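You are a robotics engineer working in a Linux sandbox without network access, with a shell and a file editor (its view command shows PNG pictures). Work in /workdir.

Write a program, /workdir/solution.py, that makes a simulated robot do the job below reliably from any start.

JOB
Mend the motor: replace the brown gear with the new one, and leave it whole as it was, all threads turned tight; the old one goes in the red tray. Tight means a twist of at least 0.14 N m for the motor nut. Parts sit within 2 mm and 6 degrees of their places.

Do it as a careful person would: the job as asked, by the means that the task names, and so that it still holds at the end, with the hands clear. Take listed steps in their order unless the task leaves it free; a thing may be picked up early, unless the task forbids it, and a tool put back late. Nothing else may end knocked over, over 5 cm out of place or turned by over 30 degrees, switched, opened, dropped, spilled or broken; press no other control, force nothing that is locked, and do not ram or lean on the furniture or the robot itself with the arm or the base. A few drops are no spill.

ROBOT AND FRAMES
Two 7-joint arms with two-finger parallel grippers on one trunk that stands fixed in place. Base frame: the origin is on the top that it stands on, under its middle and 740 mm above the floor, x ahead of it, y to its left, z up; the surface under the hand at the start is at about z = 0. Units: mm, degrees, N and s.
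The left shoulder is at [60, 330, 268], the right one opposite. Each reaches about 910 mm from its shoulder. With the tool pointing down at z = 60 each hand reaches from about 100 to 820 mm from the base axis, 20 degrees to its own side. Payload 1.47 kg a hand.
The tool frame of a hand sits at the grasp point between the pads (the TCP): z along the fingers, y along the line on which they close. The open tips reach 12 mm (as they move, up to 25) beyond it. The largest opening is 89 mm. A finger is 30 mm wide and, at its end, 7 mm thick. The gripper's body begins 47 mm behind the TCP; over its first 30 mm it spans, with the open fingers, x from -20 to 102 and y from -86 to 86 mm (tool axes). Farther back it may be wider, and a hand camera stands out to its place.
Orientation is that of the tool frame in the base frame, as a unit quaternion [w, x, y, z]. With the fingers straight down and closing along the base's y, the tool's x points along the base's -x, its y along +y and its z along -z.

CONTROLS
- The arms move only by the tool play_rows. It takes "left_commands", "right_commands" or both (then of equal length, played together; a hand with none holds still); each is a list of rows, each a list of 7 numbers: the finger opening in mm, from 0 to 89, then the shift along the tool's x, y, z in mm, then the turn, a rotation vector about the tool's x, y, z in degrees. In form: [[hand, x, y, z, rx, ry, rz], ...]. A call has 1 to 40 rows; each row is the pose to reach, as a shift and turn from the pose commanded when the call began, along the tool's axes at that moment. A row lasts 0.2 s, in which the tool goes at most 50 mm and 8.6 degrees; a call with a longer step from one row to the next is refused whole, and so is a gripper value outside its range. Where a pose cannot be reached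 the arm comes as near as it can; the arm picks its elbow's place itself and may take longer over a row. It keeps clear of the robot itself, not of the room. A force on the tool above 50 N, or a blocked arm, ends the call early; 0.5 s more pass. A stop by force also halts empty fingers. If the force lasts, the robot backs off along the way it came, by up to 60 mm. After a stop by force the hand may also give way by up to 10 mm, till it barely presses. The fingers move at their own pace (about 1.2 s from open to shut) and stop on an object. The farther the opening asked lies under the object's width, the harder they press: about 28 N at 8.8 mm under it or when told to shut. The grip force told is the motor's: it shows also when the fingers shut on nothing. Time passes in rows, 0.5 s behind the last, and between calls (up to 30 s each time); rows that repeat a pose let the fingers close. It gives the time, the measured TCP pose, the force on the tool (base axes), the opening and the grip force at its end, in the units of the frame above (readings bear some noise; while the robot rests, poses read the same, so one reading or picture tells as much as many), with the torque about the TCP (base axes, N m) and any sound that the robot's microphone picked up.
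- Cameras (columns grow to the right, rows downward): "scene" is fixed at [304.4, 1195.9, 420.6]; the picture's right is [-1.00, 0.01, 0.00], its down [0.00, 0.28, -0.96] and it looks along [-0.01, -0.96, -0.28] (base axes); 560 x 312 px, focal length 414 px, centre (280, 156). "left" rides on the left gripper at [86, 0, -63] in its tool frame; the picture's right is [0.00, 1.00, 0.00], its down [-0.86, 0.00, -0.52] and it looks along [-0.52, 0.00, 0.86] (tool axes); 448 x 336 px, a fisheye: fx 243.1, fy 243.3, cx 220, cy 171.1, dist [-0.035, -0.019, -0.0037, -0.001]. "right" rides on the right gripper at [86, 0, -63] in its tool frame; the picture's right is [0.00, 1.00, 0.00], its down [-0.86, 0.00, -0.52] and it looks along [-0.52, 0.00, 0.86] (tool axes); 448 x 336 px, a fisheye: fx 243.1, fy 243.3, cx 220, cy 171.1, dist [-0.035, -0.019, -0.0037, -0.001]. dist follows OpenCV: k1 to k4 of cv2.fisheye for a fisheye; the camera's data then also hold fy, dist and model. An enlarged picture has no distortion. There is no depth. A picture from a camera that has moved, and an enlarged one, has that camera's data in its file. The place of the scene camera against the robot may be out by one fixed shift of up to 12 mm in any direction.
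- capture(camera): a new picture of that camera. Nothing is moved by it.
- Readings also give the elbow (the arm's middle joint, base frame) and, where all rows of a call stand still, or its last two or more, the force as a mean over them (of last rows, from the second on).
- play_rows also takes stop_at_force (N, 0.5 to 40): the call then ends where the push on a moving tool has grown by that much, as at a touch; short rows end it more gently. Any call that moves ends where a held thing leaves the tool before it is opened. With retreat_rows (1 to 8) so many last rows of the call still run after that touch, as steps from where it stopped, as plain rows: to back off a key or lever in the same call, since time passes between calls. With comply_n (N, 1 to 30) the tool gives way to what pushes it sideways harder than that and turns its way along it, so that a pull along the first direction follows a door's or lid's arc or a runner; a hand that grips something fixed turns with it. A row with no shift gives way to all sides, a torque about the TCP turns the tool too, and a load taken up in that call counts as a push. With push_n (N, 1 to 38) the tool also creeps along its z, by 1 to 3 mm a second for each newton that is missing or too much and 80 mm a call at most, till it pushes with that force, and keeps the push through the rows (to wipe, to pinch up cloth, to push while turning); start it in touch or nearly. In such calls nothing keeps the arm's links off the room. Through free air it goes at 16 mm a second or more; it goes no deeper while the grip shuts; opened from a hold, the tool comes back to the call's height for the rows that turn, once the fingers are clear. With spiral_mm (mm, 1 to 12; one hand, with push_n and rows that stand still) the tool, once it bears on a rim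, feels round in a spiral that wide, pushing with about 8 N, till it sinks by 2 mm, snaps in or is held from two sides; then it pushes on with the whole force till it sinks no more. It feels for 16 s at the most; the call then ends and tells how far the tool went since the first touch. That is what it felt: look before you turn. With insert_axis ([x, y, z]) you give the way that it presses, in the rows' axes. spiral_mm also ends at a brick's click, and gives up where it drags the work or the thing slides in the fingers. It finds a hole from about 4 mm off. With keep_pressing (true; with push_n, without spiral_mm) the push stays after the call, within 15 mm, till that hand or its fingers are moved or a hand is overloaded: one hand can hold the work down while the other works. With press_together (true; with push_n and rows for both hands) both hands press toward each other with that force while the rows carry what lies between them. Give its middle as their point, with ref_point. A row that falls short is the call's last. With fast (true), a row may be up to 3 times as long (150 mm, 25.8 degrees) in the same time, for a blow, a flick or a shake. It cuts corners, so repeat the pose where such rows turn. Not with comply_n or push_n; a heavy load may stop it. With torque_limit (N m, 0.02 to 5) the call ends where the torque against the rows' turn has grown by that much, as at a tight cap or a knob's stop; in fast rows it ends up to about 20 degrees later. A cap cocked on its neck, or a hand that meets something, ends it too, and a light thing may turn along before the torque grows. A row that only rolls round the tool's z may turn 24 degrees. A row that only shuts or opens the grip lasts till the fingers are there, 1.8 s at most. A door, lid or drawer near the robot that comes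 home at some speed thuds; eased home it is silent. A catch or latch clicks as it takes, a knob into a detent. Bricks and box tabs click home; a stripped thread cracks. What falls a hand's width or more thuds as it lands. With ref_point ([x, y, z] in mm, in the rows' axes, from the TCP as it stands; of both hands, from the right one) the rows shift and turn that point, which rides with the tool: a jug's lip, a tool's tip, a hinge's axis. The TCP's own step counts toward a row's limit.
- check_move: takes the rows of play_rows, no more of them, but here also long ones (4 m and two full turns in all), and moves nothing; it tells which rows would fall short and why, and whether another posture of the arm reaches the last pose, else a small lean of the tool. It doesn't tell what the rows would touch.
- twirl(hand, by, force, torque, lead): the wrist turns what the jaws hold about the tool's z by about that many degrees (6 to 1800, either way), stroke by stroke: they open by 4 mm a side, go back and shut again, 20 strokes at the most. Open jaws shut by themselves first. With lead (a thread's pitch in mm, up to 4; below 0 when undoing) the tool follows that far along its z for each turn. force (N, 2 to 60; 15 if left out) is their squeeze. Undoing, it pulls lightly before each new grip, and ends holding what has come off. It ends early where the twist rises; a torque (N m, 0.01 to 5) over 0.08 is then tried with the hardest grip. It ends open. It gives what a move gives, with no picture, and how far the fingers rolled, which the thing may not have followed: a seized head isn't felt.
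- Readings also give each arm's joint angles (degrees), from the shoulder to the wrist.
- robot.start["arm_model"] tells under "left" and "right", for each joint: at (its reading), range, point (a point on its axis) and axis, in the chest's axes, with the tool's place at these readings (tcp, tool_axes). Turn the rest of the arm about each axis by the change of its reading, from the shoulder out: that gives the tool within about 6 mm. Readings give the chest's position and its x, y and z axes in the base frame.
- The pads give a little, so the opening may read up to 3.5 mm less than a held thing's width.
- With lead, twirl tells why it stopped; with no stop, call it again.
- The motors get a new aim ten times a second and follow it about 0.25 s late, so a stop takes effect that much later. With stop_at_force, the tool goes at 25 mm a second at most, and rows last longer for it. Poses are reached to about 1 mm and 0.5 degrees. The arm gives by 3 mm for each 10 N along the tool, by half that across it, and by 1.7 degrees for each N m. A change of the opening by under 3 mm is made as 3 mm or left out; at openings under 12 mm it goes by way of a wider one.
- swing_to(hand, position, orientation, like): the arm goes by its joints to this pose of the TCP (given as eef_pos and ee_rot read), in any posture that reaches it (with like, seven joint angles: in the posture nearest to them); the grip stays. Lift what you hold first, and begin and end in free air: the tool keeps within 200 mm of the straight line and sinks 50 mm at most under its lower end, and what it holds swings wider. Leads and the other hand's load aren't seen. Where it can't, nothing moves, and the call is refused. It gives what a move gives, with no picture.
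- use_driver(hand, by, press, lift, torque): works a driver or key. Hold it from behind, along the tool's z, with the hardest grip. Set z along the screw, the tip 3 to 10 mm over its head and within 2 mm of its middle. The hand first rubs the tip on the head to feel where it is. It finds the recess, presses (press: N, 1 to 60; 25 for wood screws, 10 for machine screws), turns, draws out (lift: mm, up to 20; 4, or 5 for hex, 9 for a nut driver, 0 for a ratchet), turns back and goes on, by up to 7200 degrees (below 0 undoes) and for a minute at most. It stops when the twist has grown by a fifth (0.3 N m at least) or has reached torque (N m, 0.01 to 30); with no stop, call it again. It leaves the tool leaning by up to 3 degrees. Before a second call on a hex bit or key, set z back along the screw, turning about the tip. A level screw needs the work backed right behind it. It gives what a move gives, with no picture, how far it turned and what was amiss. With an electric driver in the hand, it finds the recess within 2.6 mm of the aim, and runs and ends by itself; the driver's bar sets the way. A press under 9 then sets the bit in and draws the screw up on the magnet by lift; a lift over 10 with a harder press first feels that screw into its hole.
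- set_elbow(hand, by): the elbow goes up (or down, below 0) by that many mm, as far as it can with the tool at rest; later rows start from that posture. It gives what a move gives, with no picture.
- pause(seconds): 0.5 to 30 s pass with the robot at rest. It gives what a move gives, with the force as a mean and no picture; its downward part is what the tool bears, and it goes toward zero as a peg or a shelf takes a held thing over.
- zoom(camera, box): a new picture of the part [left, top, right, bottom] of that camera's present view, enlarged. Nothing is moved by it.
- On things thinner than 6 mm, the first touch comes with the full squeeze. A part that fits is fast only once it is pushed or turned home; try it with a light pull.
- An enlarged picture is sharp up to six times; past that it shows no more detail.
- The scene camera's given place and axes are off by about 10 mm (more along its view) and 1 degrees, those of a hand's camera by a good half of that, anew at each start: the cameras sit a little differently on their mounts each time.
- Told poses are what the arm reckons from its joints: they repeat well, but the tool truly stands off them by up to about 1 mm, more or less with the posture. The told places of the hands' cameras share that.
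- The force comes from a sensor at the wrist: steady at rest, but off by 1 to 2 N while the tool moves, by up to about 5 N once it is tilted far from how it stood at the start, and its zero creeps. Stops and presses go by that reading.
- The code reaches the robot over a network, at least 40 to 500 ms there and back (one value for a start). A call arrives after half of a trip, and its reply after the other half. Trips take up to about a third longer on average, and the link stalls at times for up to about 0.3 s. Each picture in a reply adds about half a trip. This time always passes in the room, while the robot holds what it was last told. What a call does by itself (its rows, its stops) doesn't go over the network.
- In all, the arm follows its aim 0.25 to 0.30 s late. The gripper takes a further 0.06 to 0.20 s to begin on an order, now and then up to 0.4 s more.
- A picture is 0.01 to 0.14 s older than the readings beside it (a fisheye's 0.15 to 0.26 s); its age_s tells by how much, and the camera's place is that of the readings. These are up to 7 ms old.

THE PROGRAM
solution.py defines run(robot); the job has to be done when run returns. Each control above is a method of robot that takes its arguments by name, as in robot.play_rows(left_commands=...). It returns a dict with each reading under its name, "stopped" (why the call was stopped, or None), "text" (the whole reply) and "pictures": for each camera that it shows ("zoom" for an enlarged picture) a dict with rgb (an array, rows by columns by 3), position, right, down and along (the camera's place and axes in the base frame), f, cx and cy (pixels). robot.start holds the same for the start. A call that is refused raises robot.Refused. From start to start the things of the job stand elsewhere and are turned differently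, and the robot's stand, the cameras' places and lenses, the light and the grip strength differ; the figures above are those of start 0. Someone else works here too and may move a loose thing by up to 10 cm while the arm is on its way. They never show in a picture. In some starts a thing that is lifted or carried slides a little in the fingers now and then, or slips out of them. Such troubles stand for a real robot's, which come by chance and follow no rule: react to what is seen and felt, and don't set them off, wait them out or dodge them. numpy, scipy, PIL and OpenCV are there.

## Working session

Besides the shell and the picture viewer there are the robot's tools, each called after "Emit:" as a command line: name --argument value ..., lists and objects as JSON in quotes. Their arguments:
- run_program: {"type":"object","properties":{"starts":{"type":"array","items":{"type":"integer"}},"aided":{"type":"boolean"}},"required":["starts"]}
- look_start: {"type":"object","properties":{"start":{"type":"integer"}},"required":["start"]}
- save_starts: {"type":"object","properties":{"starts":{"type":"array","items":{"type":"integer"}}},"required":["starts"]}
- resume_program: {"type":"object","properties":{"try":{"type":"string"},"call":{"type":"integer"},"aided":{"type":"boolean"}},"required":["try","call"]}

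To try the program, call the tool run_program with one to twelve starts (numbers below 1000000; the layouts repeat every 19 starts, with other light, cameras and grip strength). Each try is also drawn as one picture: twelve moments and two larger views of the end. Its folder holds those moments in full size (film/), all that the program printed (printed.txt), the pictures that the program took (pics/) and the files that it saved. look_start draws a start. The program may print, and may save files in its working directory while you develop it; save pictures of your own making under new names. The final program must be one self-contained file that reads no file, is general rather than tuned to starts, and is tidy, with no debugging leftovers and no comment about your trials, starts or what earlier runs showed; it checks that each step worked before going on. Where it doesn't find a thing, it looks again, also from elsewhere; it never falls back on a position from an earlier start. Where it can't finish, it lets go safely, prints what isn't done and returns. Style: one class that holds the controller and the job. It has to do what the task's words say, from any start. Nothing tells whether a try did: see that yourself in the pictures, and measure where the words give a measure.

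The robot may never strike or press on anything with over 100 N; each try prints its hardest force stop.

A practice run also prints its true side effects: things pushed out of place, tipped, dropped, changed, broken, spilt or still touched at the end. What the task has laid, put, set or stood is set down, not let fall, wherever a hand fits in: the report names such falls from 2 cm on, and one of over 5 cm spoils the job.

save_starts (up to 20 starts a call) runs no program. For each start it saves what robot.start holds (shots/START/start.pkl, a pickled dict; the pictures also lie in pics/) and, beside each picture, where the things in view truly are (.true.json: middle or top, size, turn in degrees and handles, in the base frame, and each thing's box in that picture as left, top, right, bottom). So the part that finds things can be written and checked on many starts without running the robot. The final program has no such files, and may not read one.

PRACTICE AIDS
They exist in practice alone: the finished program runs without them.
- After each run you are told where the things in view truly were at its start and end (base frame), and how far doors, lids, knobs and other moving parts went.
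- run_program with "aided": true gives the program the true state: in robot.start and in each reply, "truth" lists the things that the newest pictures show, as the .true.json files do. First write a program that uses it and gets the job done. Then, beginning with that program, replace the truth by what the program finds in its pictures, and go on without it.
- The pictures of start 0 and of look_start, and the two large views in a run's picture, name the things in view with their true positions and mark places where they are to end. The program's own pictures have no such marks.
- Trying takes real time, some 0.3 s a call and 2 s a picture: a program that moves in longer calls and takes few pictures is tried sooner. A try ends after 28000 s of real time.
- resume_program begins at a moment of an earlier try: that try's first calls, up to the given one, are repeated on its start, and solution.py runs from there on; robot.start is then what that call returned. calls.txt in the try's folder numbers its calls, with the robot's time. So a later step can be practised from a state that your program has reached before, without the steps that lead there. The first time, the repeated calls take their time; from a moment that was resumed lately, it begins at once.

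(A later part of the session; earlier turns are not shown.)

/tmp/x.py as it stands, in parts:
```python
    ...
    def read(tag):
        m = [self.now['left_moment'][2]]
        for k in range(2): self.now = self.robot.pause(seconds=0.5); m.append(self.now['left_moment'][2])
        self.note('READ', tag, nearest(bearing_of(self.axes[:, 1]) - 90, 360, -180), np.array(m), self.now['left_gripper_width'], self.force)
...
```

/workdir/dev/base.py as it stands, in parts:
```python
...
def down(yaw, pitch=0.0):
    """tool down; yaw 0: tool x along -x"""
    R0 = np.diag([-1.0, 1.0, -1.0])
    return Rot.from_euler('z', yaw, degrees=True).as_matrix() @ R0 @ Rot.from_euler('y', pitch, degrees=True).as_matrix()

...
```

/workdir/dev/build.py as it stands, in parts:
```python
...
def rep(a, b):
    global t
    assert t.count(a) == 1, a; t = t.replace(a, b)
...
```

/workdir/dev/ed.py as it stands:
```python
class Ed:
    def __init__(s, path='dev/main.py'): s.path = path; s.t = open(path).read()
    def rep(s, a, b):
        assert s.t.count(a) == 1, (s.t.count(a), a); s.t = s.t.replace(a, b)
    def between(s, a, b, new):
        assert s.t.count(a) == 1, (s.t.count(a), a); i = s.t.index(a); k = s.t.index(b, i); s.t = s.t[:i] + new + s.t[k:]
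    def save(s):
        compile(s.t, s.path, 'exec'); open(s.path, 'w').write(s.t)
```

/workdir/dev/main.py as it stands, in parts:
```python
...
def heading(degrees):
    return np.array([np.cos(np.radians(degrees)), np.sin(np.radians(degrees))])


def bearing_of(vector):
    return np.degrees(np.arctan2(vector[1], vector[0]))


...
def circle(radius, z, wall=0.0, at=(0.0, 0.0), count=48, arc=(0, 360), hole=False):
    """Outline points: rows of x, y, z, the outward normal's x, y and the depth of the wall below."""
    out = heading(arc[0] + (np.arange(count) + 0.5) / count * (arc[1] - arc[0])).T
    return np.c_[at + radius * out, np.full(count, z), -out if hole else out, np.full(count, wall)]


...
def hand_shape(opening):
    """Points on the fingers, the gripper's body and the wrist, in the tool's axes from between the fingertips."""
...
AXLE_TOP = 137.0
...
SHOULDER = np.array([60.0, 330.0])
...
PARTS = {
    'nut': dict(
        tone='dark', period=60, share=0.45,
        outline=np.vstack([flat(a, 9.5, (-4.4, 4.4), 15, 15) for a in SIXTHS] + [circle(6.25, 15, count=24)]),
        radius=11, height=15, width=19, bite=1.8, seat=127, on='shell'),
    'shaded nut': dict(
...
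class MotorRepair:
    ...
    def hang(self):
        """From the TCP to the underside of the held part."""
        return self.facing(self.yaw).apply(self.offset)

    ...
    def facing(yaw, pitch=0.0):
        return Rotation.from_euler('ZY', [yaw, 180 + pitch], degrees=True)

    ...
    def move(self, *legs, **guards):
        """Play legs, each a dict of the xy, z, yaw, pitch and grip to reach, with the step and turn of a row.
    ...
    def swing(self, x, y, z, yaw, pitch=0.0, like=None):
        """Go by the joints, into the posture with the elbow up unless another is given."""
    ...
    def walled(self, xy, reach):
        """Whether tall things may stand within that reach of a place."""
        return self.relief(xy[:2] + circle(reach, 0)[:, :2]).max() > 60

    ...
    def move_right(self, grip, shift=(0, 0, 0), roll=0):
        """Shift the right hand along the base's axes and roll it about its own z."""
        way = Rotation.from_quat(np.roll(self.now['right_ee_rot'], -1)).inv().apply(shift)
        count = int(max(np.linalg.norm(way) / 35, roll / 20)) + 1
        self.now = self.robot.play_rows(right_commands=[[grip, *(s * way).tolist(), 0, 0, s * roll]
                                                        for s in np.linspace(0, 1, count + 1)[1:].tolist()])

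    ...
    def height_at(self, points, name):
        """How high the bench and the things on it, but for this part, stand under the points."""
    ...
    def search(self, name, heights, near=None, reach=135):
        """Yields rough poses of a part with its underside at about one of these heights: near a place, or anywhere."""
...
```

```bash
cd /workdir && python3 - <<'EOF'
import sys; sys.path.insert(0, 'dev')
from ed import Ed
e = Ed()
e.between("        patches = cv2.morphologyEx(cv2.medianBlur(", "        bench = (np.isin", """        patches = cv2.medianBlur((coloured & (beyond > 0)).astype(np.uint8), 7)
        labels = cv2.connectedComponents(cv2.morphologyEx(patches, cv2.MORPH_CLOSE, np.ones((5, 5))))[1]
""")
e.rep("# of it that has to be seen. In the hand's shade the nut's top looks darker than its walls.\n",
      "# of it that has to be seen. In the hand's shade the nut's top looks darker than its walls; on its\n# side it looks like an oblong, with the long way across its corners.\n")
e.save()
EOF
cp dev/main.py dev/main_v10.py && python3 dev/build.py && cp solution.py dev/final_v4.py && md5sum solution.py && diff dev/final_v3.py solution.py | grep '^>' | cut -c1-140
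```

```text
1151 lines; longest 134 ; over 135: 0
8c7f6d8f1f77b9ee391e869640230e93  solution.py
> # of it that has to be seen. In the hand's shade the nut's top looks darker than its walls; on its
> # side it looks like an oblong, with the long way across its corners.
>     'toppled nut': dict(
>         tone='dark', period=180, share=0.46, height=19,
>         outline=np.vstack([rows for a in (0, 180) for rows in (
>             flat(a, 11, (-6, 6), 9.5, 0, 12), flat(a + 90, 7.5, (-5, 5), 19, 19, 12))])),
>         """A grid that runs from the motor toward the tray, and where on it the board is bare, all is plain, all is coloured."""
>         return grid[..., :2], labels == board, plain, np.abs(tint - grey).max(axis=2) > 0.15
>     def map_bench(self, xy, bare, coloured):
>         """Heights: the board, what stands on it, the motor's foot and the tray.
> 
>         Beyond the far edge all counts as a steep slope, but for where the coloured mats and wood lie open.
>         """
>         patches = cv2.medianBlur((coloured & (beyond > 0)).astype(np.uint8), 7)
>         labels = cv2.connectedComponents(cv2.morphologyEx(patches, cv2.MORPH_CLOSE, np.ones((5, 5))))[1]
>         bench = (np.isin(labels, labels[(beyond < 20) & (labels > 0)]) | (beyond < 10)).astype(np.uint8)
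>         bench = cv2.erode(cv2.morphologyEx(bench, cv2.MORPH_CLOSE, np.ones((9, 9))), np.ones((19, 19)), borderValue=0)
>         slope = 6 * (beyond - 22) * (beyond > 40) * (1 - bench)
>     def lookout_over(self, xy):
>         """The lookout that has the camera nearly straight above a place."""
>         return (*(xy[:2] - 40 * heading(self.home + 180)), 340, self.home, 10)
> 
>                 xy, bare, plain, coloured = self.bare_bench(picture)
>                     self.map_bench(xy, bare, coloured)
>         views = product(LOOKOUTS, np.array(PATCHES, float)) if near is None else [(self.lookout_over(near), near[:2])]
>         opening, pitch, ground = 2 * part['radius'] + 15, 45 * self.by_post(xy), min(self.height_at(xy, name), BOARD_Z)
>         if name == 'nut':
>             self.overlook(self.lookout_over(xy))
>             pose = self.locate('toppled nut', np.r_[xy, ground, long, 0, 0], 20)
>             xy, long = (xy, long) if pose is None else (pose[:2], pose[3])
>         grips = [(np.r_[xy, ground], self.handy(long - 90, 180, xy))]
>         shifts = (0,) if parked or self.near_motor(pose, 5) else (0, 8, -8)
>         return self.roomiest(name, [(place, yaw)], step, part['width'] + 12, shifts)
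>             # A tight bearing creeps up in the fingers, so the last push gets a new grip and goes too deep.
>             self.wring(place[2] - self.hang[2] - 2)
>             self.move(dict(grip=part['width'] + 9), dict(z=self.aim[2] + 4), dict(grip=0))
>             self.wring(place[2] - self.hang[2] - 6)
```

Emit:
run_program --starts '[330,331,332,333,334,335,336,337,338,339]'

```text
start 330: the program ran to its end; ended at 690 s after 289 calls; force stops 1, the hardest at 50 N; side effects: none; picture: runs/058_start330/film.png
truly, at the start (base frame, mm): gear middle [451.0, 532.0, 26.0], turned -135.0 degrees; motor shell middle [262.0, 296.0, 83.0], turned -135.0 degrees; red axle washer middle [262.0, 296.0, 124.0], turned -135.0 degrees; motor nut middle [262.0, 296.0, 134.0], turned -135.0 degrees; red tray top [539.0, 585.0, 16.0], turned -135.0 degrees; hub motor leaflet middle [471.0, 155.0, 133.0], turned -135.0 degrees; motor core middle [262.0, 296.0, 74.0], turned -135.0 degrees; motor parts board middle [409.0, 398.0, 10.0], turned -135.0 degrees
truly, at the end (base frame, mm): motor shell middle [263.0, 296.0, 83.0], turned -135.0 degrees; red axle washer middle [263.0, 296.0, 124.0], turned -136.0 degrees; motor nut middle [262.0, 296.0, 134.0], turned 58.0 degrees; brown gear middle [539.0, 583.0, 22.0], turned -135.0 degrees; red tray top [539.0, 585.0, 16.0], turned -135.0 degrees; red tray middle [539.0, 585.0, 24.0], turned -135.0 degrees; motor parts board middle [409.0, 397.0, 10.0], turned -135.0 degrees
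The motor is mended.

start 331: the program ran to its end; ended at 594 s after 301 calls; force stops 0; side effects: none; picture: runs/058_start331/film.png
truly, at the start (base frame, mm): gear middle [416.0, 426.0, 26.0], turned -135.0 degrees; motor shell middle [227.0, 190.0, 83.0], turned -135.0 degrees; red axle washer middle [227.0, 190.0, 124.0], turned -135.0 degrees; motor nut middle [227.0, 190.0, 134.0], turned -135.0 degrees; red tray top [504.0, 479.0, 16.0], turned -135.0 degrees; hub motor leaflet middle [435.0, 38.0, 133.0], turned -137.0 degrees; red tray middle [504.0, 479.0, 24.0], turned -135.0 degrees; motor parts board middle [373.0, 291.0, 10.0], turned -135.0 degrees; motor core middle [227.0, 190.0, 74.0], turned -135.0 degrees
truly, at the end (base frame, mm): motor shell middle [227.0, 190.0, 83.0], turned -135.0 degrees; red axle washer middle [227.0, 190.0, 124.0], turned -135.0 degrees; motor nut middle [227.0, 191.0, 134.0], turned 30.0 degrees; brown gear middle [506.0, 478.0, 22.0], turned -135.0 degrees; red tray top [504.0, 479.0, 16.0], turned -135.0 degrees; red tray middle [504.0, 479.0, 24.0], turned -135.0 degrees; motor parts board middle [374.0, 292.0, 10.0], turned -135.0 degrees
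Setback: the retainer could not be gripped
The motor is mended.

start 332: the program ran to its end; ended at 2881 s after 2115 calls; force stops 0; side effects: none; picture: runs/058_start332/film.png
truly, at the start (base frame, mm): gear middle [416.0, 426.0, 26.0], turned -135.0 degrees; motor shell middle [227.0, 190.0, 83.0], turned -135.0 degrees; red axle washer middle [227.0, 190.0, 124.0], turned -135.0 degrees; motor nut middle [227.0, 190.0, 134.0], turned -135.0 degrees; red tray top [504.0, 479.0, 16.0], turned -135.0 degrees; hub motor leaflet middle [436.0, 53.0, 133.0], turned -135.0 degrees; motor core middle [227.0, 190.0, 74.0], turned -135.0 degrees; motor parts board middle [373.0, 291.0, 10.0], turned -135.0 degrees; red tray middle [504.0, 479.0, 24.0], turned -135.0 degrees
truly, at the end (base frame, mm): gear middle [416.0, 426.0, 26.0], turned -135.0 degrees; gear middle [220.0, 164.0, 81.0], turned -135.0 degrees; gear middle [253.0, 198.0, 81.0], turned -134.0 degrees; blue gear retainer middle [222.0, 195.0, 94.0], turned -135.0 degrees; axle bearing middle [227.0, 190.0, 105.0], turned -135.0 degrees; motor shell middle [193.0, 373.0, 44.0], turned -85.0 degrees; red axle washer middle [447.0, 317.0, 15.0], turned -134.0 degrees; motor nut middle [368.0, 298.0, 20.0], turned 17.0 degrees; brown gear middle [208.0, 209.0, 81.0], turned -135.0 degrees; red tray top [504.0, 479.0, 16.0], turned -135.0 degrees; motor parts board middle [373.0, 292.0, 10.0], turned -135.0 degrees; red tray middle [504.0, 479.0, 24.0], turned -135.0 degrees; motor core middle [227.0, 190.0, 74.0], turned -135.0 degrees
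Setback: the shell slipped out of the fingers
Setback: the shell was not found
Setback: the shell was not found
Setback: the shell was not found
Setback: the shell was not found
Setback: the shell was not found
Setback: the shell was not found
Setback: the shell was not found
Setback: the shell was not found
Setback: the shell was not found
Setback: the shell was not found
Setback: the shell was not found
Setback: the shell was not found
Setback: the shell was not found
Not done: take off shell, take off bearing, take off retainer, find brown gear, take off brown gear, put on new gear, put on retainer, put on bearing, put on shell, put on washer, put on nut, check on brown gear

start 333: the program ran to its end; ended at 700 s after 289 calls; force stops 0; side effects: none; picture: runs/058_start333/film.png
truly, at the start (base frame, mm): gear middle [416.0, 426.0, 26.0], turned -135.0 degrees; motor shell middle [227.0, 190.0, 83.0], turned -135.0 degrees; red axle washer middle [227.0, 190.0, 124.0], turned -135.0 degrees; motor nut middle [227.0, 190.0, 134.0], turned -135.0 degrees; red tray top [504.0, 479.0, 16.0], turned -135.0 degrees; hub motor leaflet middle [466.0, 73.0, 133.0], turned -135.0 degrees; motor parts board middle [373.0, 291.0, 10.0], turned -135.0 degrees; red tray middle [504.0, 479.0, 24.0], turned -135.0 degrees; motor core middle [227.0, 190.0, 74.0], turned -135.0 degrees
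truly, at the end (base frame, mm): motor shell middle [227.0, 190.0, 83.0], turned -135.0 degrees; red axle washer middle [227.0, 190.0, 124.0], turned -135.0 degrees; motor nut middle [227.0, 190.0, 134.0], turned 28.0 degrees; brown gear middle [505.0, 478.0, 22.0], turned -134.0 degrees; red tray top [504.0, 479.0, 16.0], turned -135.0 degrees; red tray middle [504.0, 479.0, 24.0], turned -135.0 degrees; motor parts board middle [373.0, 291.0, 10.0], turned -135.0 degrees
The motor is mended.

start 334: the program ran to its end; ended at 583 s after 286 calls; force stops 0; side effects: none; picture: runs/058_start334/film.png
truly, at the start (base frame, mm): gear middle [416.0, 426.0, 26.0], turned -135.0 degrees; motor shell middle [227.0, 190.0, 83.0], turned -135.0 degrees; red axle washer middle [227.0, 190.0, 124.0], turned -135.0 degrees; motor nut middle [227.0, 190.0, 134.0], turned -135.0 degrees; red tray top [504.0, 479.0, 16.0], turned -135.0 degrees; hub motor leaflet middle [437.0, 47.0, 133.0], turned -135.0 degrees; motor core middle [227.0, 190.0, 74.0], turned -135.0 degrees; red tray middle [504.0, 479.0, 24.0], turned -135.0 degrees; motor parts board middle [373.0, 291.0, 10.0], turned -135.0 degrees
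truly, at the end (base frame, mm): motor shell middle [227.0, 191.0, 83.0], turned -135.0 degrees; red axle washer middle [227.0, 191.0, 124.0], turned -134.0 degrees; motor nut middle [227.0, 190.0, 134.0], turned 30.0 degrees; brown gear middle [506.0, 479.0, 22.0], turned -135.0 degrees; red tray top [504.0, 479.0, 16.0], turned -135.0 degrees; red tray middle [504.0, 479.0, 24.0], turned -135.0 degrees; motor parts board middle [374.0, 292.0, 10.0], turned -135.0 degrees
The motor is mended.

start 335: the program ran to its end; ended at 619 s after 311 calls; force stops 0; side effects: none; picture: runs/058_start335/film.png
truly, at the start (base frame, mm): gear middle [416.0, 497.0, 26.0], turned -135.0 degrees; motor shell middle [227.0, 261.0, 83.0], turned -135.0 degrees; red axle washer middle [227.0, 261.0, 124.0], turned -135.0 degrees; motor nut middle [227.0, 261.0, 134.0], turned -135.0 degrees; red tray top [504.0, 550.0, 16.0], turned -135.0 degrees; hub motor leaflet middle [400.0, 86.0, 133.0], turned -136.0 degrees; motor parts board middle [373.0, 362.0, 10.0], turned -135.0 degrees; motor core middle [227.0, 261.0, 74.0], turned -135.0 degrees; red tray middle [504.0, 550.0, 24.0], turned -135.0 degrees
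truly, at the end (base frame, mm): motor shell middle [227.0, 260.0, 83.0], turned -135.0 degrees; red axle washer middle [227.0, 261.0, 124.0], turned -135.0 degrees; motor nut middle [227.0, 261.0, 134.0], turned 43.0 degrees; brown gear middle [505.0, 549.0, 22.0], turned -135.0 degrees; red tray top [504.0, 550.0, 16.0], turned -135.0 degrees; red tray middle [504.0, 550.0, 24.0], turned -135.0 degrees; motor parts board middle [373.0, 362.0, 10.0], turned -135.0 degrees
Setback: the shell slipped out of the fingers
The motor is mended.

start 336: the program ran to its end; ended at 1172 s after 1433 calls; force stops 0; side effects: none; picture: runs/058_start336/film.png
truly, at the start (base frame, mm): gear middle [451.0, 532.0, 26.0], turned -135.0 degrees; motor shell middle [262.0, 296.0, 83.0], turned -135.0 degrees; red axle washer middle [262.0, 296.0, 124.0], turned -135.0 degrees; motor nut middle [262.0, 296.0, 134.0], turned -135.0 degrees; red tray top [539.0, 585.0, 16.0], turned -135.0 degrees; motor parts board middle [409.0, 398.0, 10.0], turned -135.0 degrees; motor core middle [262.0, 296.0, 74.0], turned -135.0 degrees; hub motor leaflet middle [476.0, 167.0, 133.0], turned -136.0 degrees; red tray middle [539.0, 585.0, 24.0], turned -135.0 degrees
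truly, at the end (base frame, mm): gear middle [243.0, 315.0, 81.0], turned -135.0 degrees; gear middle [288.0, 303.0, 81.0], turned -135.0 degrees; blue gear retainer middle [258.0, 301.0, 94.0], turned -135.0 degrees; axle bearing middle [263.0, 296.0, 105.0], turned -138.0 degrees; motor shell middle [262.0, 297.0, 83.0], turned -135.0 degrees; red axle washer middle [85.0, 394.0, 12.0], turned 168.0 degrees; motor nut middle [404.0, 403.0, 20.0], turned 16.0 degrees; brown gear middle [540.0, 584.0, 22.0], turned -135.0 degrees; red tray top [539.0, 585.0, 16.0], turned -135.0 degrees; motor core middle [262.0, 296.0, 74.0], turned -135.0 degrees; motor parts board middle [408.0, 398.0, 10.0], turned -135.0 degrees; hub motor leaflet middle [476.0, 167.0, 133.0], turned -136.0 degrees
Setback: the retainer slipped out of the fingers
Setback: the washer slipped out of the fingers
Setback: the washer was not found
Setback: the washer was not found
Setback: the washer was not found
Setback: the washer was not found
Setback: the washer was not found
Setback: the washer was not found
Setback: the washer was not found
Setback: the washer was not found
Setback: the washer was not found
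Setback: the washer was not found
Setback: the washer was not found
Setback: the washer was not found
Setback: the washer was not found
Not done: put on washer, put on nut, check on brown gear

start 337: the program ran to its end; ended at 633 s after 312 calls; force stops 0; side effects: none; picture: runs/058_start337/film.png
truly, at the start (base frame, mm): gear middle [416.0, 426.0, 26.0], turned -135.0 degrees; motor shell middle [227.0, 190.0, 83.0], turned -135.0 degrees; red axle washer middle [227.0, 190.0, 124.0], turned -135.0 degrees; motor nut middle [227.0, 190.0, 134.0], turned -135.0 degrees; red tray top [504.0, 479.0, 16.0], turned -135.0 degrees; hub motor leaflet middle [438.0, 44.0, 133.0], turned -136.0 degrees; motor core middle [227.0, 190.0, 74.0], turned -135.0 degrees; motor parts board middle [373.0, 291.0, 10.0], turned -135.0 degrees
truly, at the end (base frame, mm): motor shell middle [228.0, 190.0, 83.0], turned -135.0 degrees; red axle washer middle [227.0, 190.0, 124.0], turned -138.0 degrees; motor nut middle [227.0, 190.0, 134.0], turned 28.0 degrees; brown gear middle [504.0, 479.0, 22.0], turned -135.0 degrees; red tray top [504.0, 479.0, 16.0], turned -135.0 degrees; red tray middle [504.0, 479.0, 24.0], turned -135.0 degrees; motor parts board middle [373.0, 291.0, 10.0], turned -135.0 degrees
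The motor is mended.

start 338: the program ran to its end; ended at 613 s after 287 calls; force stops 0; side effects: none; picture: runs/058_start338/film.png
truly, at the start (base frame, mm): gear middle [451.0, 532.0, 26.0], turned -135.0 degrees; motor shell middle [262.0, 296.0, 83.0], turned -135.0 degrees; red axle washer middle [262.0, 296.0, 124.0], turned -135.0 degrees; motor nut middle [262.0, 296.0, 134.0], turned -135.0 degrees; red tray top [539.0, 585.0, 16.0], turned -135.0 degrees; hub motor leaflet middle [459.0, 140.0, 133.0], turned -135.0 degrees; motor core middle [262.0, 296.0, 74.0], turned -135.0 degrees; motor parts board middle [409.0, 398.0, 10.0], turned -135.0 degrees; red tray middle [539.0, 585.0, 24.0], turned -135.0 degrees
truly, at the end (base frame, mm): motor shell middle [262.0, 296.0, 83.0], turned -135.0 degrees; red axle washer middle [262.0, 296.0, 124.0], turned -135.0 degrees; motor nut middle [262.0, 296.0, 134.0], turned 59.0 degrees; brown gear middle [540.0, 584.0, 22.0], turned -135.0 degrees; red tray top [539.0, 585.0, 16.0], turned -135.0 degrees; red tray middle [539.0, 585.0, 24.0], turned -135.0 degrees; motor parts board middle [408.0, 397.0, 10.0], turned -135.0 degrees
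The motor is mended.

start 339: the program ran to its end; ended at 582 s after 287 calls; force stops 0; side effects: none; picture: runs/058_start339/film.png
truly, at the start (base frame, mm): gear middle [416.0, 426.0, 26.0], turned -135.0 degrees; motor shell middle [227.0, 190.0, 83.0], turned -135.0 degrees; red axle washer middle [227.0, 190.0, 124.0], turned -135.0 degrees; motor nut middle [227.0, 190.0, 134.0], turned -135.0 degrees; red tray top [504.0, 479.0, 16.0], turned -135.0 degrees; hub motor leaflet middle [438.0, 40.0, 133.0], turned -137.0 degrees; red tray middle [504.0, 479.0, 24.0], turned -135.0 degrees; motor parts board middle [373.0, 291.0, 10.0], turned -135.0 degrees; motor core middle [227.0, 190.0, 74.0], turned -135.0 degrees
truly, at the end (base frame, mm): motor shell middle [228.0, 191.0, 83.0], turned -135.0 degrees; red axle washer middle [227.0, 190.0, 124.0], turned -137.0 degrees; motor nut middle [227.0, 190.0, 134.0], turned 29.0 degrees; brown gear middle [505.0, 479.0, 22.0], turned -135.0 degrees; red tray top [504.0, 479.0, 16.0], turned -135.0 degrees; red tray middle [504.0, 479.0, 24.0], turned -135.0 degrees; motor parts board middle [374.0, 291.0, 10.0], turned -135.0 degrees
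The motor is mended.
```

```bash
cd /workdir && ls runs/058_start332/film | tr '\n' ' '; python3 - <<'EOF'
from PIL import Image
a=Image.open('runs/058_start332/film.png'); b=Image.open('runs/058_start336/film.png')
o=Image.new('RGB',(1280,780)); o.paste(a.crop((0,610,1280,1000)),(0,0)); o.paste(b.crop((0,610,1280,1000)),(0,390)); o.save('/tmp/ends.png')
EOF
awk '$1>60 && $1<100{printf "%s:%s:%s ", $1,$2,substr($4,1,4)}' runs/058_start332/calls.txt; echo; echo; awk '$1>225 && $1<275{printf "%s:%s:%s ", $1,$2,substr($4,1,4)}' runs/058_start336/calls.txt
```

```text
00_0s.png 01_79s.png 02_133s.png 03_264s.png 04_506s.png 05_771s.png 06_949s.png 07_1304s.png 08_1778s.png 09_2303s.png 10_2557s.png 11_2881s.png 61:164.4:play 62:167.1:play 63:169.2:play 64:171.3:play 65:171.6:zoom 66:173.4:play 67:175.3:swin 68:177.4:play 69:177.8:zoom 70:180.7:play 71:181.1:zoom 72:182.9:play 73:186.0:play 74:188.0:play 75:191.1:play 76:193.7:play 77:195.1:paus 78:196.7:play 79:197.8:play 80:198.9:swin 81:200.9:play 82:201.2:zoom 83:202.9:play 84:204.6:swin 85:206.3:play 86:206.7:zoom 87:209.6:zoom 88:210.3:zoom 89:211.0:zoom 90:213.0:swin 91:214.1:play 92:214.5:zoom 93:219.0:play 94:219.3:zoom 95:221.0:play 96:222.6:swin 97:224.3:play 98:224.8:zoom 99:225.7:zoom 

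226:431.1:play 227:431.2:zoom 228:433.9:play 229:433.9:zoom 230:435.2:play 231:439.5:play 232:441.1:play 233:444.9:play 234:444.9:zoom 235:445.1:zoom 236:446.4:play 237:447.5:paus 238:448.9:play 239:450.1:play 240:451.0:swin 241:452.2:play 242:452.3:zoom 243:453.2:play 244:455.2:swin 245:456.8:play 246:456.9:zoom 247:457.3:zoom 248:457.4:zoom 249:459.8:swin 250:460.6:play 251:460.7:zoom 252:463.3:swin 253:464.1:play 254:464.2:zoom 255:465.8:swin 256:466.6:play 257:466.7:zoom 258:470.3:swin 259:471.1:play 260:471.2:zoom 261:471.4:zoom 262:471.6:zoom 263:471.8:zoom 264:475.3:swin 265:476.1:play 266:476.2:zoom 267:477.9:swin 268:478.8:play 269:478.8:zoom 270:481.6:swin 271:482.4:play 272:482.5:zoom 273:482.9:zoom 274:483.2:zoom 
```

View /tmp/ends.png

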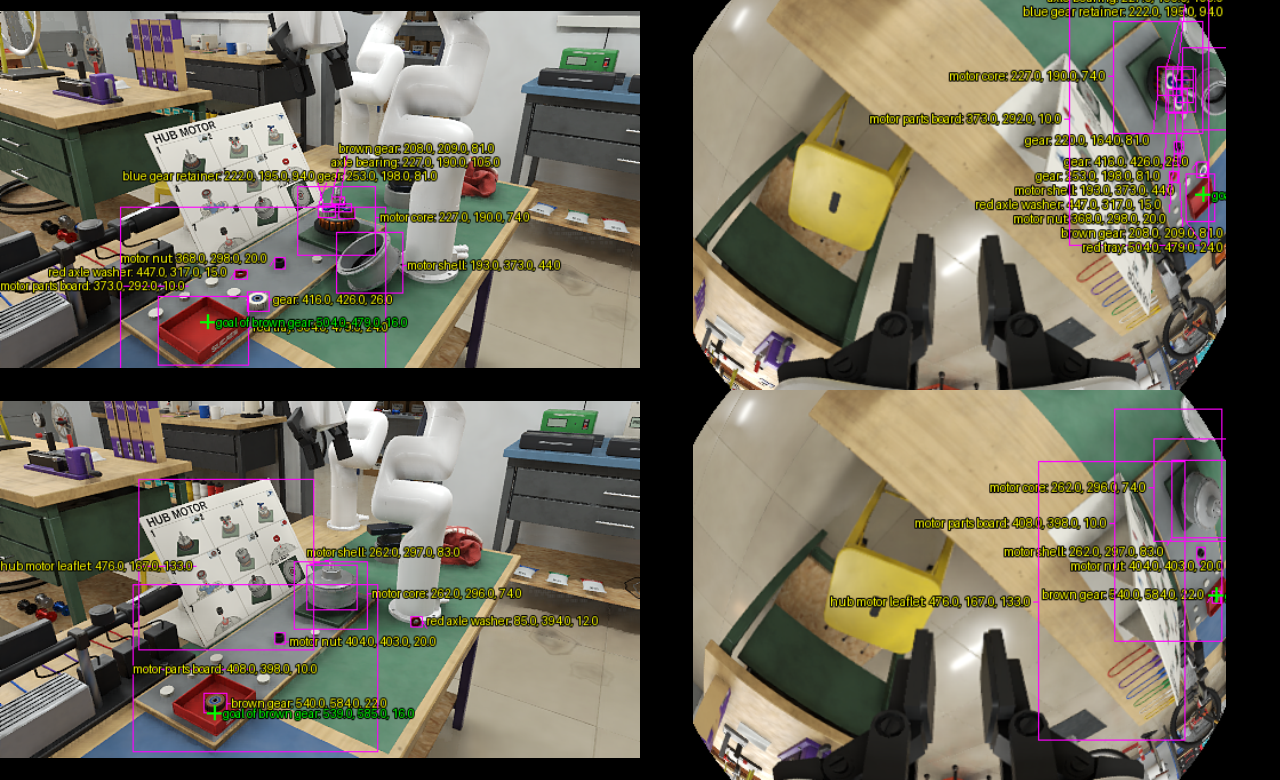

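```bash
cd /workdir && cat > dev/falls.py <<'EOF'
import re, glob, numpy as np, sys
rows = []
for f in sorted(glob.glob(sys.argv[1] if len(sys.argv) > 1 else 'runs/0[2-9]*/log.txt')):
    L = open(f).read().split('\n'); m = re.findall(r'survey \[([^\]]*)\]', '\n'.join(L))
    if not m: continue
    motor = np.array(m[0].split(), float)
    for i, l in enumerate(L):
        s = re.search(r'SETBACK (?:harness )?the (.*) slipped', l)
        if not s: continue
        prev = [x for x in L[max(0, i - 8):i] if x.startswith('#') and 'p=[' in x]
        hit = [x for x in prev if 'leaves' in x or 'left the' in x or 'no longer' in x or 'slip' in x or 'lost' in x or 'out of the' in x]
        x = hit[0] if hit else prev[-2]
        p = np.array(re.search(r'p=\[([^\]]*)\]', x).group(1).split(','), float)
        rows.append((s.group(1), int(np.linalg.norm(p[:2] - motor)), int(p[2]), bool(hit)))
for name in sorted({r[0] for r in rows}):
    print(name, ' '.join(f"{r[1]}/{r[2]}{'' if r[3] else '?'}" for r in sorted(rows) if r[0] == name))
EOF
python3 dev/falls.py; grep -h -B4 "SETBACK the shell slipped" runs/052_start327/log.txt | sed -e 's/ j=\[[^]]*\]//' | cut -c1-220
```

```text
bearing 0/166 26/181? 26/181? 26/181? 26/181? 26/182? 26/182? 26/182? 27/181? 27/181? 27/181? 104/173 205/53? 205/53? 205/54? 205/152 205/181 206/53? 207/53? 213/54? 218/175 237/53? 238/53? 239/53? 239/53? 240/54? 247/54? 255/182
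brown gear 333/220 403/219? 404/219? 404/219? 406/219? 406/220? 406/220? 406/220? 407/220? 407/220? 407/220?
new gear 26/181? 26/182? 27/181? 27/181? 27/181? 27/181? 27/181? 27/181? 27/181? 27/181? 301/179 302/64? 303/61?
nut 18/182 25/181? 26/182? 26/182? 27/181? 27/181? 27/181? 27/181? 27/181? 27/182? 27/182? 28/182? 176/54? 176/55? 176/55? 177/54? 177/54 177/55? 178/54? 189/176 202/64 241/172 276/55? 277/55? 279/54? 279/54? 280/54? 280/55? 280/55? 341/154
retainer 0/145 0/181 25/182 26/181? 26/181? 26/181? 26/181? 26/181? 26/181? 27/181? 27/181? 27/182? 27/182? 142/60? 142/161 143/60? 143/60? 223/157 229/60? 229/60? 229/60? 229/60? 230/60? 231/60? 231/60?
shell 71/237? 71/237? 71/237? 71/237? 71/237? 71/237? 72/237? 72/237? 72/237? 72/237? 72/237? 72/237? 72/238? 72/238? 73/237? 73/238? 152/113? 152/114? 152/202 153/114? 154/202 167/235 225/103 228/102? 228/102? 228/102? 229/102? 230/102? 231/199 233/231 245/102? 247/102? 274/227 279/102? 279/102? 279/102? 280/101? 280/101? 280/101? 297/101? 297/101? 297/102? 297/102? 298/102? 298/233
washer 1/167 19/181 26/181 26/182? 27/181? 27/181? 27/181? 27/181 27/182? 27/182? 33/181 171/249 189/249 204/181 213/166 242/174 243/53? 244/54? 245/53? 245/53? 245/54? 245/54? 246/53? 247/53? 250/54? 250/54? 251/53? 251/250 252/53? 252/53? 252/54? 253/53? 253/53? 253/54? 254/96 281/175
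#73 t=181.4 play {'stop_at_force': 14} p=[262.8, 297.1, 185.6] y=-118.7 F=[0.4, 0.1, -4.4] Mz=-0.01 w=42.9 
#74 t=185.6 play  p=[278.1, 521.7, 103.2] y=-118.8 F=[0.3, 0.3, 0.0] Mz=0.0 w=0.0 stopped in row 16 (left hand): the held thing left the tool; the commanded pose is now the measured one
#75 t=186.9 paus {'seconds': 0.5} p=[278.1, 521.7, 103.3] y=-118.7 F=[0.3, 0.3, 0.1] Mz=-0.01 w=0.0 
#76 t=188.7 play  p=[278.1, 521.7, 103.3] y=-118.7 F=[0.4, 0.3, 0.0] Mz=0.0 w=51.5 
    SETBACK the shell slipped out of the fingers
```

```bash
cd /workdir && python3 - <<'EOF'
import numpy as np
def load(r):
    c=[l.split() for l in open(f'runs/{r}/calls.txt')]
    t=np.array([float(x[1]) for x in c]); return [(int(x[0]), x[3][:2], round(d,1)) for x,d in zip(c,np.diff(np.r_[0,t]))]
a,b=load('058_start330'),load('058_start338')
import difflib
sm=difflib.SequenceMatcher(None,[x[1] for x in a],[x[1] for x in b],autojunk=False)
for tag,i1,i2,j1,j2 in sm.get_opcodes():
    if tag!='equal': print(tag,a[max(i1-3,0):i2+3],'\n   vs',b[max(j1-3,0):j2+3])
    else:
        for x,y in zip(a[i1:i2],b[j1:j2]):
            if x[1]=='pl' and abs(x[2]-y[2]-0.25)>0.55: print('   dur',x,y)
EOF
cat runs/058_start330/printed.txt; grep -h "force above\|over 50\|overload" runs/0[3-5]*/log.txt | head -5 | cut -c1-250
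```

```text
   dur (3, 'pl', np.float64(1.1)) (3, 'pl', np.float64(1.7))
delete [(1, 'pl', np.float64(2.5)), (2, 'sw', np.float64(1.7)), (3, 'pl', np.float64(1.1)), (4, 'zo', np.float64(0.5)), (5, 'zo', np.float64(1.0)), (6, 'zo', np.float64(0.7)), (7, 'zo', np.float64(0.7)), (8, 'pl', np.float64(3.6))] 
   vs [(1, 'pl', np.float64(2.4)), (2, 'sw', np.float64(2.3)), (3, 'pl', np.float64(1.7)), (4, 'zo', np.float64(0.4)), (5, 'zo', np.float64(0.6)), (6, 'pl', np.float64(3.3))]
   dur (83, 'pl', np.float64(2.7)) (81, 'pl', np.float64(1.5))
   dur (213, 'pl', np.float64(2.1)) (211, 'pl', np.float64(2.6))
   dur (265, 'pl', np.float64(4.9)) (263, 'pl', np.float64(2.3))
The motor is mended.
```

```bash
cd /workdir && for r in 058_start330 058_start338; do awk '{d=$2-t; t=$2; if ($1>236 && $1<286) printf "%s:%s%.1f ", $1,substr($4,1,1),d}' runs/$r/calls.txt; echo; done
cat > solution.py <<'EOF'
def run(robot):
    print('\n'.join(l for l in robot.start['text'].split('\n') if not l.startswith(('right_', 'chest', 'truth')))[:900])
EOF
```

```text
237:p2.1 238:z0.5 239:p3.1 240:z0.6 241:p2.0 242:p4.5 243:p1.7 244:p4.2 245:z0.5 246:z0.7 247:p2.0 248:p2.7 249:p2.6 250:p5.0 251:p2.6 252:p4.9 253:p2.6 254:p4.7 255:p2.7 256:p4.6 257:p2.6 258:p4.5 259:p2.5 260:p4.7 261:p2.6 262:p4.5 263:p2.5 264:p4.4 265:p4.9 266:p4.2 267:p5.0 268:p4.2 269:p5.0 270:p4.2 271:p5.2 272:p4.2 273:p1.2 274:p1.2 275:p1.2 276:p1.2 277:p2.2 278:p1.9 279:p2.7 280:p1.2 281:p1.4 282:s1.6 283:p2.4 284:z0.4 285:p4.6 
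237:p2.9 238:z0.1 239:p1.6 240:p4.3 241:p1.6 242:p3.9 243:z0.2 244:z0.3 245:p1.6 246:p2.5 247:p2.7 248:p4.7 249:p2.8 250:p4.5 251:p2.7 252:p4.6 253:p2.3 254:p4.2 255:p2.3 256:p4.3 257:p2.4 258:p4.5 259:p2.3 260:p4.1 261:p2.4 262:p4.1 263:p2.3 264:p3.9 265:p4.8 266:p4.1 267:p4.7 268:p4.1 269:p5.0 270:p3.5 271:p0.9 272:p1.0 273:p0.9 274:p1.0 275:p2.1 276:p1.7 277:p2.5 278:p1.5 279:p1.1 280:s1.5 281:p2.1 282:z0.2 283:p4.2 284:z0.2 285:p2.6 
```

Emit:
resume_program --try "058_start330" --call 265

```text
start 330: the program ran to its end; ended at 629 s after 0 calls; force stops 1, the hardest at 50 N; side effects: hm nut is still touched; picture: runs/059_start330/film.png
truly, at the start (base frame, mm): gear middle [451.0, 532.0, 26.0], turned -135.0 degrees; motor shell middle [262.0, 296.0, 83.0], turned -135.0 degrees; red axle washer middle [262.0, 296.0, 124.0], turned -135.0 degrees; motor nut middle [262.0, 296.0, 134.0], turned -135.0 degrees; red tray top [539.0, 585.0, 16.0], turned -135.0 degrees; hub motor leaflet middle [471.0, 155.0, 133.0], turned -135.0 degrees; motor core middle [262.0, 296.0, 74.0], turned -135.0 degrees; motor parts board middle [409.0, 398.0, 10.0], turned -135.0 degrees
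truly, at the end (base frame, mm): gear middle [244.0, 315.0, 81.0], turned -135.0 degrees; motor shell middle [263.0, 296.0, 83.0], turned -135.0 degrees; red axle washer middle [263.0, 296.0, 125.0], turned -135.0 degrees; motor nut middle [262.0, 296.0, 136.0], turned -115.0 degrees; brown gear middle [539.0, 583.0, 22.0], turned -135.0 degrees; red tray top [539.0, 585.0, 16.0], turned -135.0 degrees; motor core middle [262.0, 296.0, 74.0], turned -135.0 degrees; motor parts board middle [409.0, 397.0, 10.0], turned -135.0 degrees; hub motor leaflet middle [471.0, 155.0, 133.0], turned -135.0 degrees; red tray middle [539.0, 585.0, 24.0], turned -135.0 degrees
t: 629.0
left_eef_pos: [262.4, 295.7, 154.5]
left_ee_rot: [0.0, 0.74, -0.673, -0.001]
left_wrist_force: [-2.1, 0.6, 1.1]
left_moment: [-0.05, -0.24, 0.0]
left_gripper_width: 18.9
left_grip_force: 27.7
left_joint angles: [5.8, -56.2, 4.1, 170.9, 3.6, 65.3, -78.1]
left_elbow: [-154.2, 347.9, 473.9]
left joints allow a turn about the tool's z of: [160.0, -250.0]
stops so far: 1, the hardest at 50 N
```

```bash
cd /workdir && cp dev/final_v4.py solution.py
```

```text
(no output)
```

```bash
cd /workdir; awk '{d=$2-t; t=$2; if ($1>70 && $1<96) printf "%s:%s%.1f ", $1,substr($4,1,1),d}' runs/058_start330/calls.txt; echo
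python3 - <<'EOF'
import sys; sys.path.insert(0, 'dev')
from ed import Ed
e = Ed()
e.between("    def travel(self, xy, z, yaw=None, **more):", "    def move_right(", '''    def low_road(self, xy, yaw, level):
        """Legs that carry the held part to a place close over the bench, and up to that level past what is tall."""
        part, turn = PARTS[self.held], self.facing(yaw)
        shape = np.r_[turn.apply(hand_shape(part['width']) + [0, 0, 25]), turn.apply(self.offset) + circle(part['radius'], 0)[:, :3]]
        way = np.linspace(self.aim[:2], xy[:2], int(np.linalg.norm(xy[:2] - self.aim[:2]) / 25) + 2)
        under = np.maximum(self.height_at(way[:, None] + shape[:, :2], self.held, 20), 26)
        heights = np.minimum((under - shape[:, 2]).max(axis=1) + 12, level)
        legs = []
        for to, height in zip(way[1:], np.maximum(heights[:-1], heights[1:])):
            if legs and abs(height - legs[-1]['z']) < 1:
                legs[-1]['xy'] = to
            else:
                legs += [dict(z=height, step=30), dict(xy=to, z=height)]
        return legs

    def travel(self, xy, z, yaw=None, **more):
        """Go to a pose, above everything and round the arm's post, and come to rest. Near tall things, feel the way down.

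        Where the way is open a part is carried low, and the hand turns at the higher end.
        """
        yaw = self.yaw if yaw is None else yaw
        turning, tight = abs(yaw - self.yaw) > 35, self.walled(xy, 60)
        short, halfway = np.linalg.norm(xy[:2] - self.aim[:2]) < 45, (xy[:2] + self.aim[:2]) / 2 - SHOULDER
        past_post = not short and np.linalg.norm(halfway) < 165
        level = AXLE_TOP + 12 + (-self.hang[2] if self.held else 25)
        if tight or turning and (self.walled(xy, 90) or self.walled(self.aim, 90)):
            level = 250
        if short and not self.drifted and not turning:
            level = min(level, self.aim[2])
        level = max(level, z)
        legs = [dict(z=level, step=30), {}] if self.aim[2] < level - 1 else []
        if self.drifted:
            self.move(*legs, {})
            with contextlib.suppress(self.robot.Refused):
                self.swing(*self.aim, self.yaw, self.pitch, like=list(self.now['left_joint angles']))
            legs = []
        if self.held and level < 250 and not (short or past_post or self.pitch):
            if z < level:
                legs = legs * turning + [dict(yaw=yaw)] + self.low_road(xy, yaw, level) + [{}, dict(z=z, step=30)]
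            else:
                legs = self.low_road(xy, self.yaw, level) + [dict(z=z, step=30), dict(yaw=yaw)]
        else:
            if turning and self.pitch == 0:
                legs.append(dict(yaw=yaw))
            if past_post:
                legs.append(dict(xy=SHOULDER + 210 * heading(bearing_of(halfway)), z=level))
            legs.append(dict(xy=xy, z=level, yaw=yaw, pitch=0.0, **more))
            if level > z and not tight:
                legs += [{}, dict(z=z, step=30)]
        if not (self.move(*legs, {}, {}) and (self.aim[2] < z + 1 or self.move(dict(z=z, step=5), {}, stop_at_force=4))):
            self.blocked.append(yaw)
            raise RuntimeError('the arm was stopped on its way')
        self.drifted = np.linalg.norm(self.aim - self.tcp) > 1.8

''')
e.rep("def height_at(self, points, name):", "def height_at(self, points, name, margin=2):")
e.rep("< radius + 2) for at, radius, top in towers]", "< radius + margin) for at, radius, top in towers]")
e.save()
EOF
grep -n "self.travel(" dev/main.py | cut -c1-150
cat > solution.py <<'EOF'
def run(robot):
    print('\n'.join(l for l in robot.start['text'].split('\n') if not l.startswith(('right_', 'chest', 'truth')))[:900])
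EOF
```

```text
71:z0.4 72:p1.9 73:p3.1 74:p2.3 75:p3.1 76:p4.3 77:p2.9 78:p2.2 79:p2.0 80:z0.4 81:p1.9 82:s2.3 83:p2.7 84:z0.4 85:p2.9 86:z0.4 87:p1.8 88:p3.4 89:p1.8 90:p3.4 91:p3.5 92:p3.4 93:p3.3 94:p3.4 95:p4.2 
657:            self.travel(self.motor - back * heading(self.home + 180), z, self.home + turn)
716:            self.travel(xy[:2] - back * heading(yaw + 180), z + higher, yaw)
742:            self.travel(guess, z, yaw, grip=part['width'] + 10)
774:            self.travel(self.tray[:2] - 70 * self.ahead, 220)
822:        self.travel(xy, self.aim[2], yaw, grip=width + 12)
878:        self.travel(outside['xy'], outside['z'], yaw, grip=2 * part['radius'] + 15)
913:            self.travel(place[:2] - 10 * heading(yaw + 180), 65, yaw)
957:        self.travel(place[:2] - self.facing(yaw).apply(self.offset)[:2], place[2] + 16 - self.hang[2], yaw)
```

Emit:
resume_program --try "058_start330" --call 83

```text
start 330: the program ran to its end; ended at 211 s after 0 calls; force stops 0; side effects: none; picture: runs/060_start330/film.png
truly, at the start (base frame, mm): gear middle [451.0, 532.0, 26.0], turned -135.0 degrees; motor shell middle [262.0, 296.0, 83.0], turned -135.0 degrees; red axle washer middle [262.0, 296.0, 124.0], turned -135.0 degrees; motor nut middle [262.0, 296.0, 134.0], turned -135.0 degrees; red tray top [539.0, 585.0, 16.0], turned -135.0 degrees; hub motor leaflet middle [471.0, 155.0, 133.0], turned -135.0 degrees; motor core middle [262.0, 296.0, 74.0], turned -135.0 degrees; motor parts board middle [409.0, 398.0, 10.0], turned -135.0 degrees
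truly, at the end (base frame, mm): gear middle [451.0, 532.0, 26.0], turned -135.0 degrees; gear middle [255.0, 270.0, 81.0], turned -135.0 degrees; gear middle [288.0, 303.0, 81.0], turned -135.0 degrees; blue gear retainer middle [257.0, 301.0, 94.0], turned -135.0 degrees; axle bearing middle [262.0, 296.0, 105.0], turned -135.0 degrees; motor shell middle [273.0, 529.0, 39.0], turned -134.0 degrees; red axle washer middle [481.0, 423.0, 15.0], turned -134.0 degrees; motor nut middle [403.0, 404.0, 20.0], turned 17.0 degrees; brown gear middle [244.0, 314.0, 81.0], turned -135.0 degrees; red tray top [539.0, 585.0, 16.0], turned -135.0 degrees; motor parts board middle [409.0, 397.0, 10.0], turned -135.0 degrees; motor core middle [262.0, 296.0, 74.0], turned -135.0 degrees; hub motor leaflet middle [471.0, 155.0, 133.0], turned -135.0 degrees; red tray middle [539.0, 585.0, 24.0], turned -135.0 degrees
t: 210.7
left_eef_pos: [365.2, 403.6, 330.5]
left_ee_rot: [-0.084, 0.897, 0.386, 0.199]
left_wrist_force: [-0.1, -0.1, 0.1]
left_mean force: [0.1, -0.03, -0.02]
left_moment: [0.01, -0.03, -0.01]
left_gripper_width: 88.7
left_grip_force: 0.1
left_joint angles: [-47.8, -59.9, 29.6, 146.5, 18.8, 65.7, 16.0]
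left_elbow: [-75.9, 142.0, 454.0]
left joints allow a turn about the tool's z of: [270.0, -200.0]
```

```bash
cd /workdir && cp dev/final_v4.py solution.py
```

```text
(no output)
```

```bash
cd /workdir && for r in 058_start330 058_start338 058_start339; do awk '{d=$2-t; t=$2; if ($1>180 && $1<222) printf "%s:%s%.1f ", $1,substr($4,1,1),d}' runs/$r/calls.txt; echo; done
cat > solution.py <<'EOF'
def run(robot):
    print('\n'.join(l for l in robot.start['text'].split('\n') if not l.startswith(('right_', 'chest', 'truth', 'left_el', 'left_jo', 'left_ee_')))[:900])
EOF
```

```text
181:p1.6 182:p3.9 183:z0.4 184:z0.7 185:p1.8 186:p2.9 187:p3.4 188:p3.4 189:p3.3 190:p3.5 191:p3.0 192:p3.3 193:p1.1 194:p2.8 195:p1.9 196:p2.7 197:p1.5 198:p1.3 199:s1.7 200:p2.6 201:z0.5 202:p3.2 203:z0.4 204:p1.8 205:p3.8 206:p2.1 207:p4.4 208:z0.5 209:z0.6 210:p1.6 211:p1.9 212:p5.4 213:p2.1 214:p2.0 215:p2.6 216:p1.3 217:p1.4 218:s1.7 219:p2.1 220:z0.6 221:p3.2 
181:z0.1 182:z0.4 183:p1.5 184:p2.7 185:p3.1 186:p3.3 187:p3.1 188:p3.1 189:p2.6 190:p3.1 191:p1.0 192:p2.5 193:p1.7 194:p2.4 195:p1.3 196:p1.1 197:s1.4 198:p1.9 199:z0.2 200:p2.9 201:z0.2 202:p1.5 203:p3.5 204:p2.1 205:p4.1 206:z0.2 207:z0.3 208:p1.1 209:p2.0 210:p5.1 211:p2.6 212:p2.0 213:p2.3 214:p1.2 215:p1.1 216:s1.5 217:p1.9 218:z0.2 219:p2.8 220:z0.1 221:p1.6 
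181:z0.1 182:z0.4 183:p1.3 184:p2.4 185:p3.1 186:p3.0 187:p3.0 188:p3.0 189:p2.5 190:p3.0 191:p0.8 192:p2.2 193:p2.0 194:p2.3 195:p1.2 196:p1.0 197:s1.3 198:p1.8 199:z0.1 200:p2.9 201:z0.1 202:p1.4 203:p3.5 204:p1.7 205:p4.4 206:z0.1 207:z0.2 208:p1.0 209:p1.6 210:p5.0 211:p2.4 212:p1.9 213:p2.3 214:p1.0 215:p1.0 216:s1.4 217:p1.8 218:z0.1 219:p2.7 220:z0.1 221:p1.4 
```

Emit:
resume_program --try "058_start330" --call 213

```text
start 330: the program ran to its end; ended at 497 s after 0 calls; force stops 1, the hardest at 50 N; side effects: none; picture: runs/061_start330/film.png
truly, at the start (base frame, mm): gear middle [451.0, 532.0, 26.0], turned -135.0 degrees; motor shell middle [262.0, 296.0, 83.0], turned -135.0 degrees; red axle washer middle [262.0, 296.0, 124.0], turned -135.0 degrees; motor nut middle [262.0, 296.0, 134.0], turned -135.0 degrees; red tray top [539.0, 585.0, 16.0], turned -135.0 degrees; hub motor leaflet middle [471.0, 155.0, 133.0], turned -135.0 degrees; motor core middle [262.0, 296.0, 74.0], turned -135.0 degrees; motor parts board middle [409.0, 398.0, 10.0], turned -135.0 degrees
truly, at the end (base frame, mm): gear middle [243.0, 315.0, 81.0], turned -135.0 degrees; gear middle [256.0, 270.0, 81.0], turned -134.0 degrees; gear middle [288.0, 303.0, 81.0], turned -135.0 degrees; blue gear retainer middle [258.0, 301.0, 94.0], turned -135.0 degrees; axle bearing middle [263.0, 296.0, 105.0], turned -138.0 degrees; motor shell middle [263.0, 296.0, 83.0], turned -135.0 degrees; red axle washer middle [481.0, 423.0, 15.0], turned -134.0 degrees; motor nut middle [403.0, 404.0, 20.0], turned 17.0 degrees; brown gear middle [539.0, 583.0, 22.0], turned -135.0 degrees; red tray top [539.0, 585.0, 16.0], turned -135.0 degrees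; motor core middle [262.0, 296.0, 74.0], turned -135.0 degrees; motor parts board middle [409.0, 397.0, 10.0], turned -135.0 degrees; hub motor leaflet middle [471.0, 155.0, 133.0], turned -135.0 degrees; red tray middle [539.0, 585.0, 24.0], turned -135.0 degrees
t: 497.0
left_eef_pos: [261.9, 296.0, 174.5]
left_wrist_force: [-0.2, 0.0, 0.3]
left_moment: [-0.01, -0.03, 0.0]
left_gripper_width: 51.2
left_grip_force: 0.1
left joints allow a turn about the tool's z of: [310.0, -50.0]
stops so far: 1, the hardest at 50 N
```

```bash
cd /workdir && cp dev/final_v4.py solution.py
```

```text
(no output)
```

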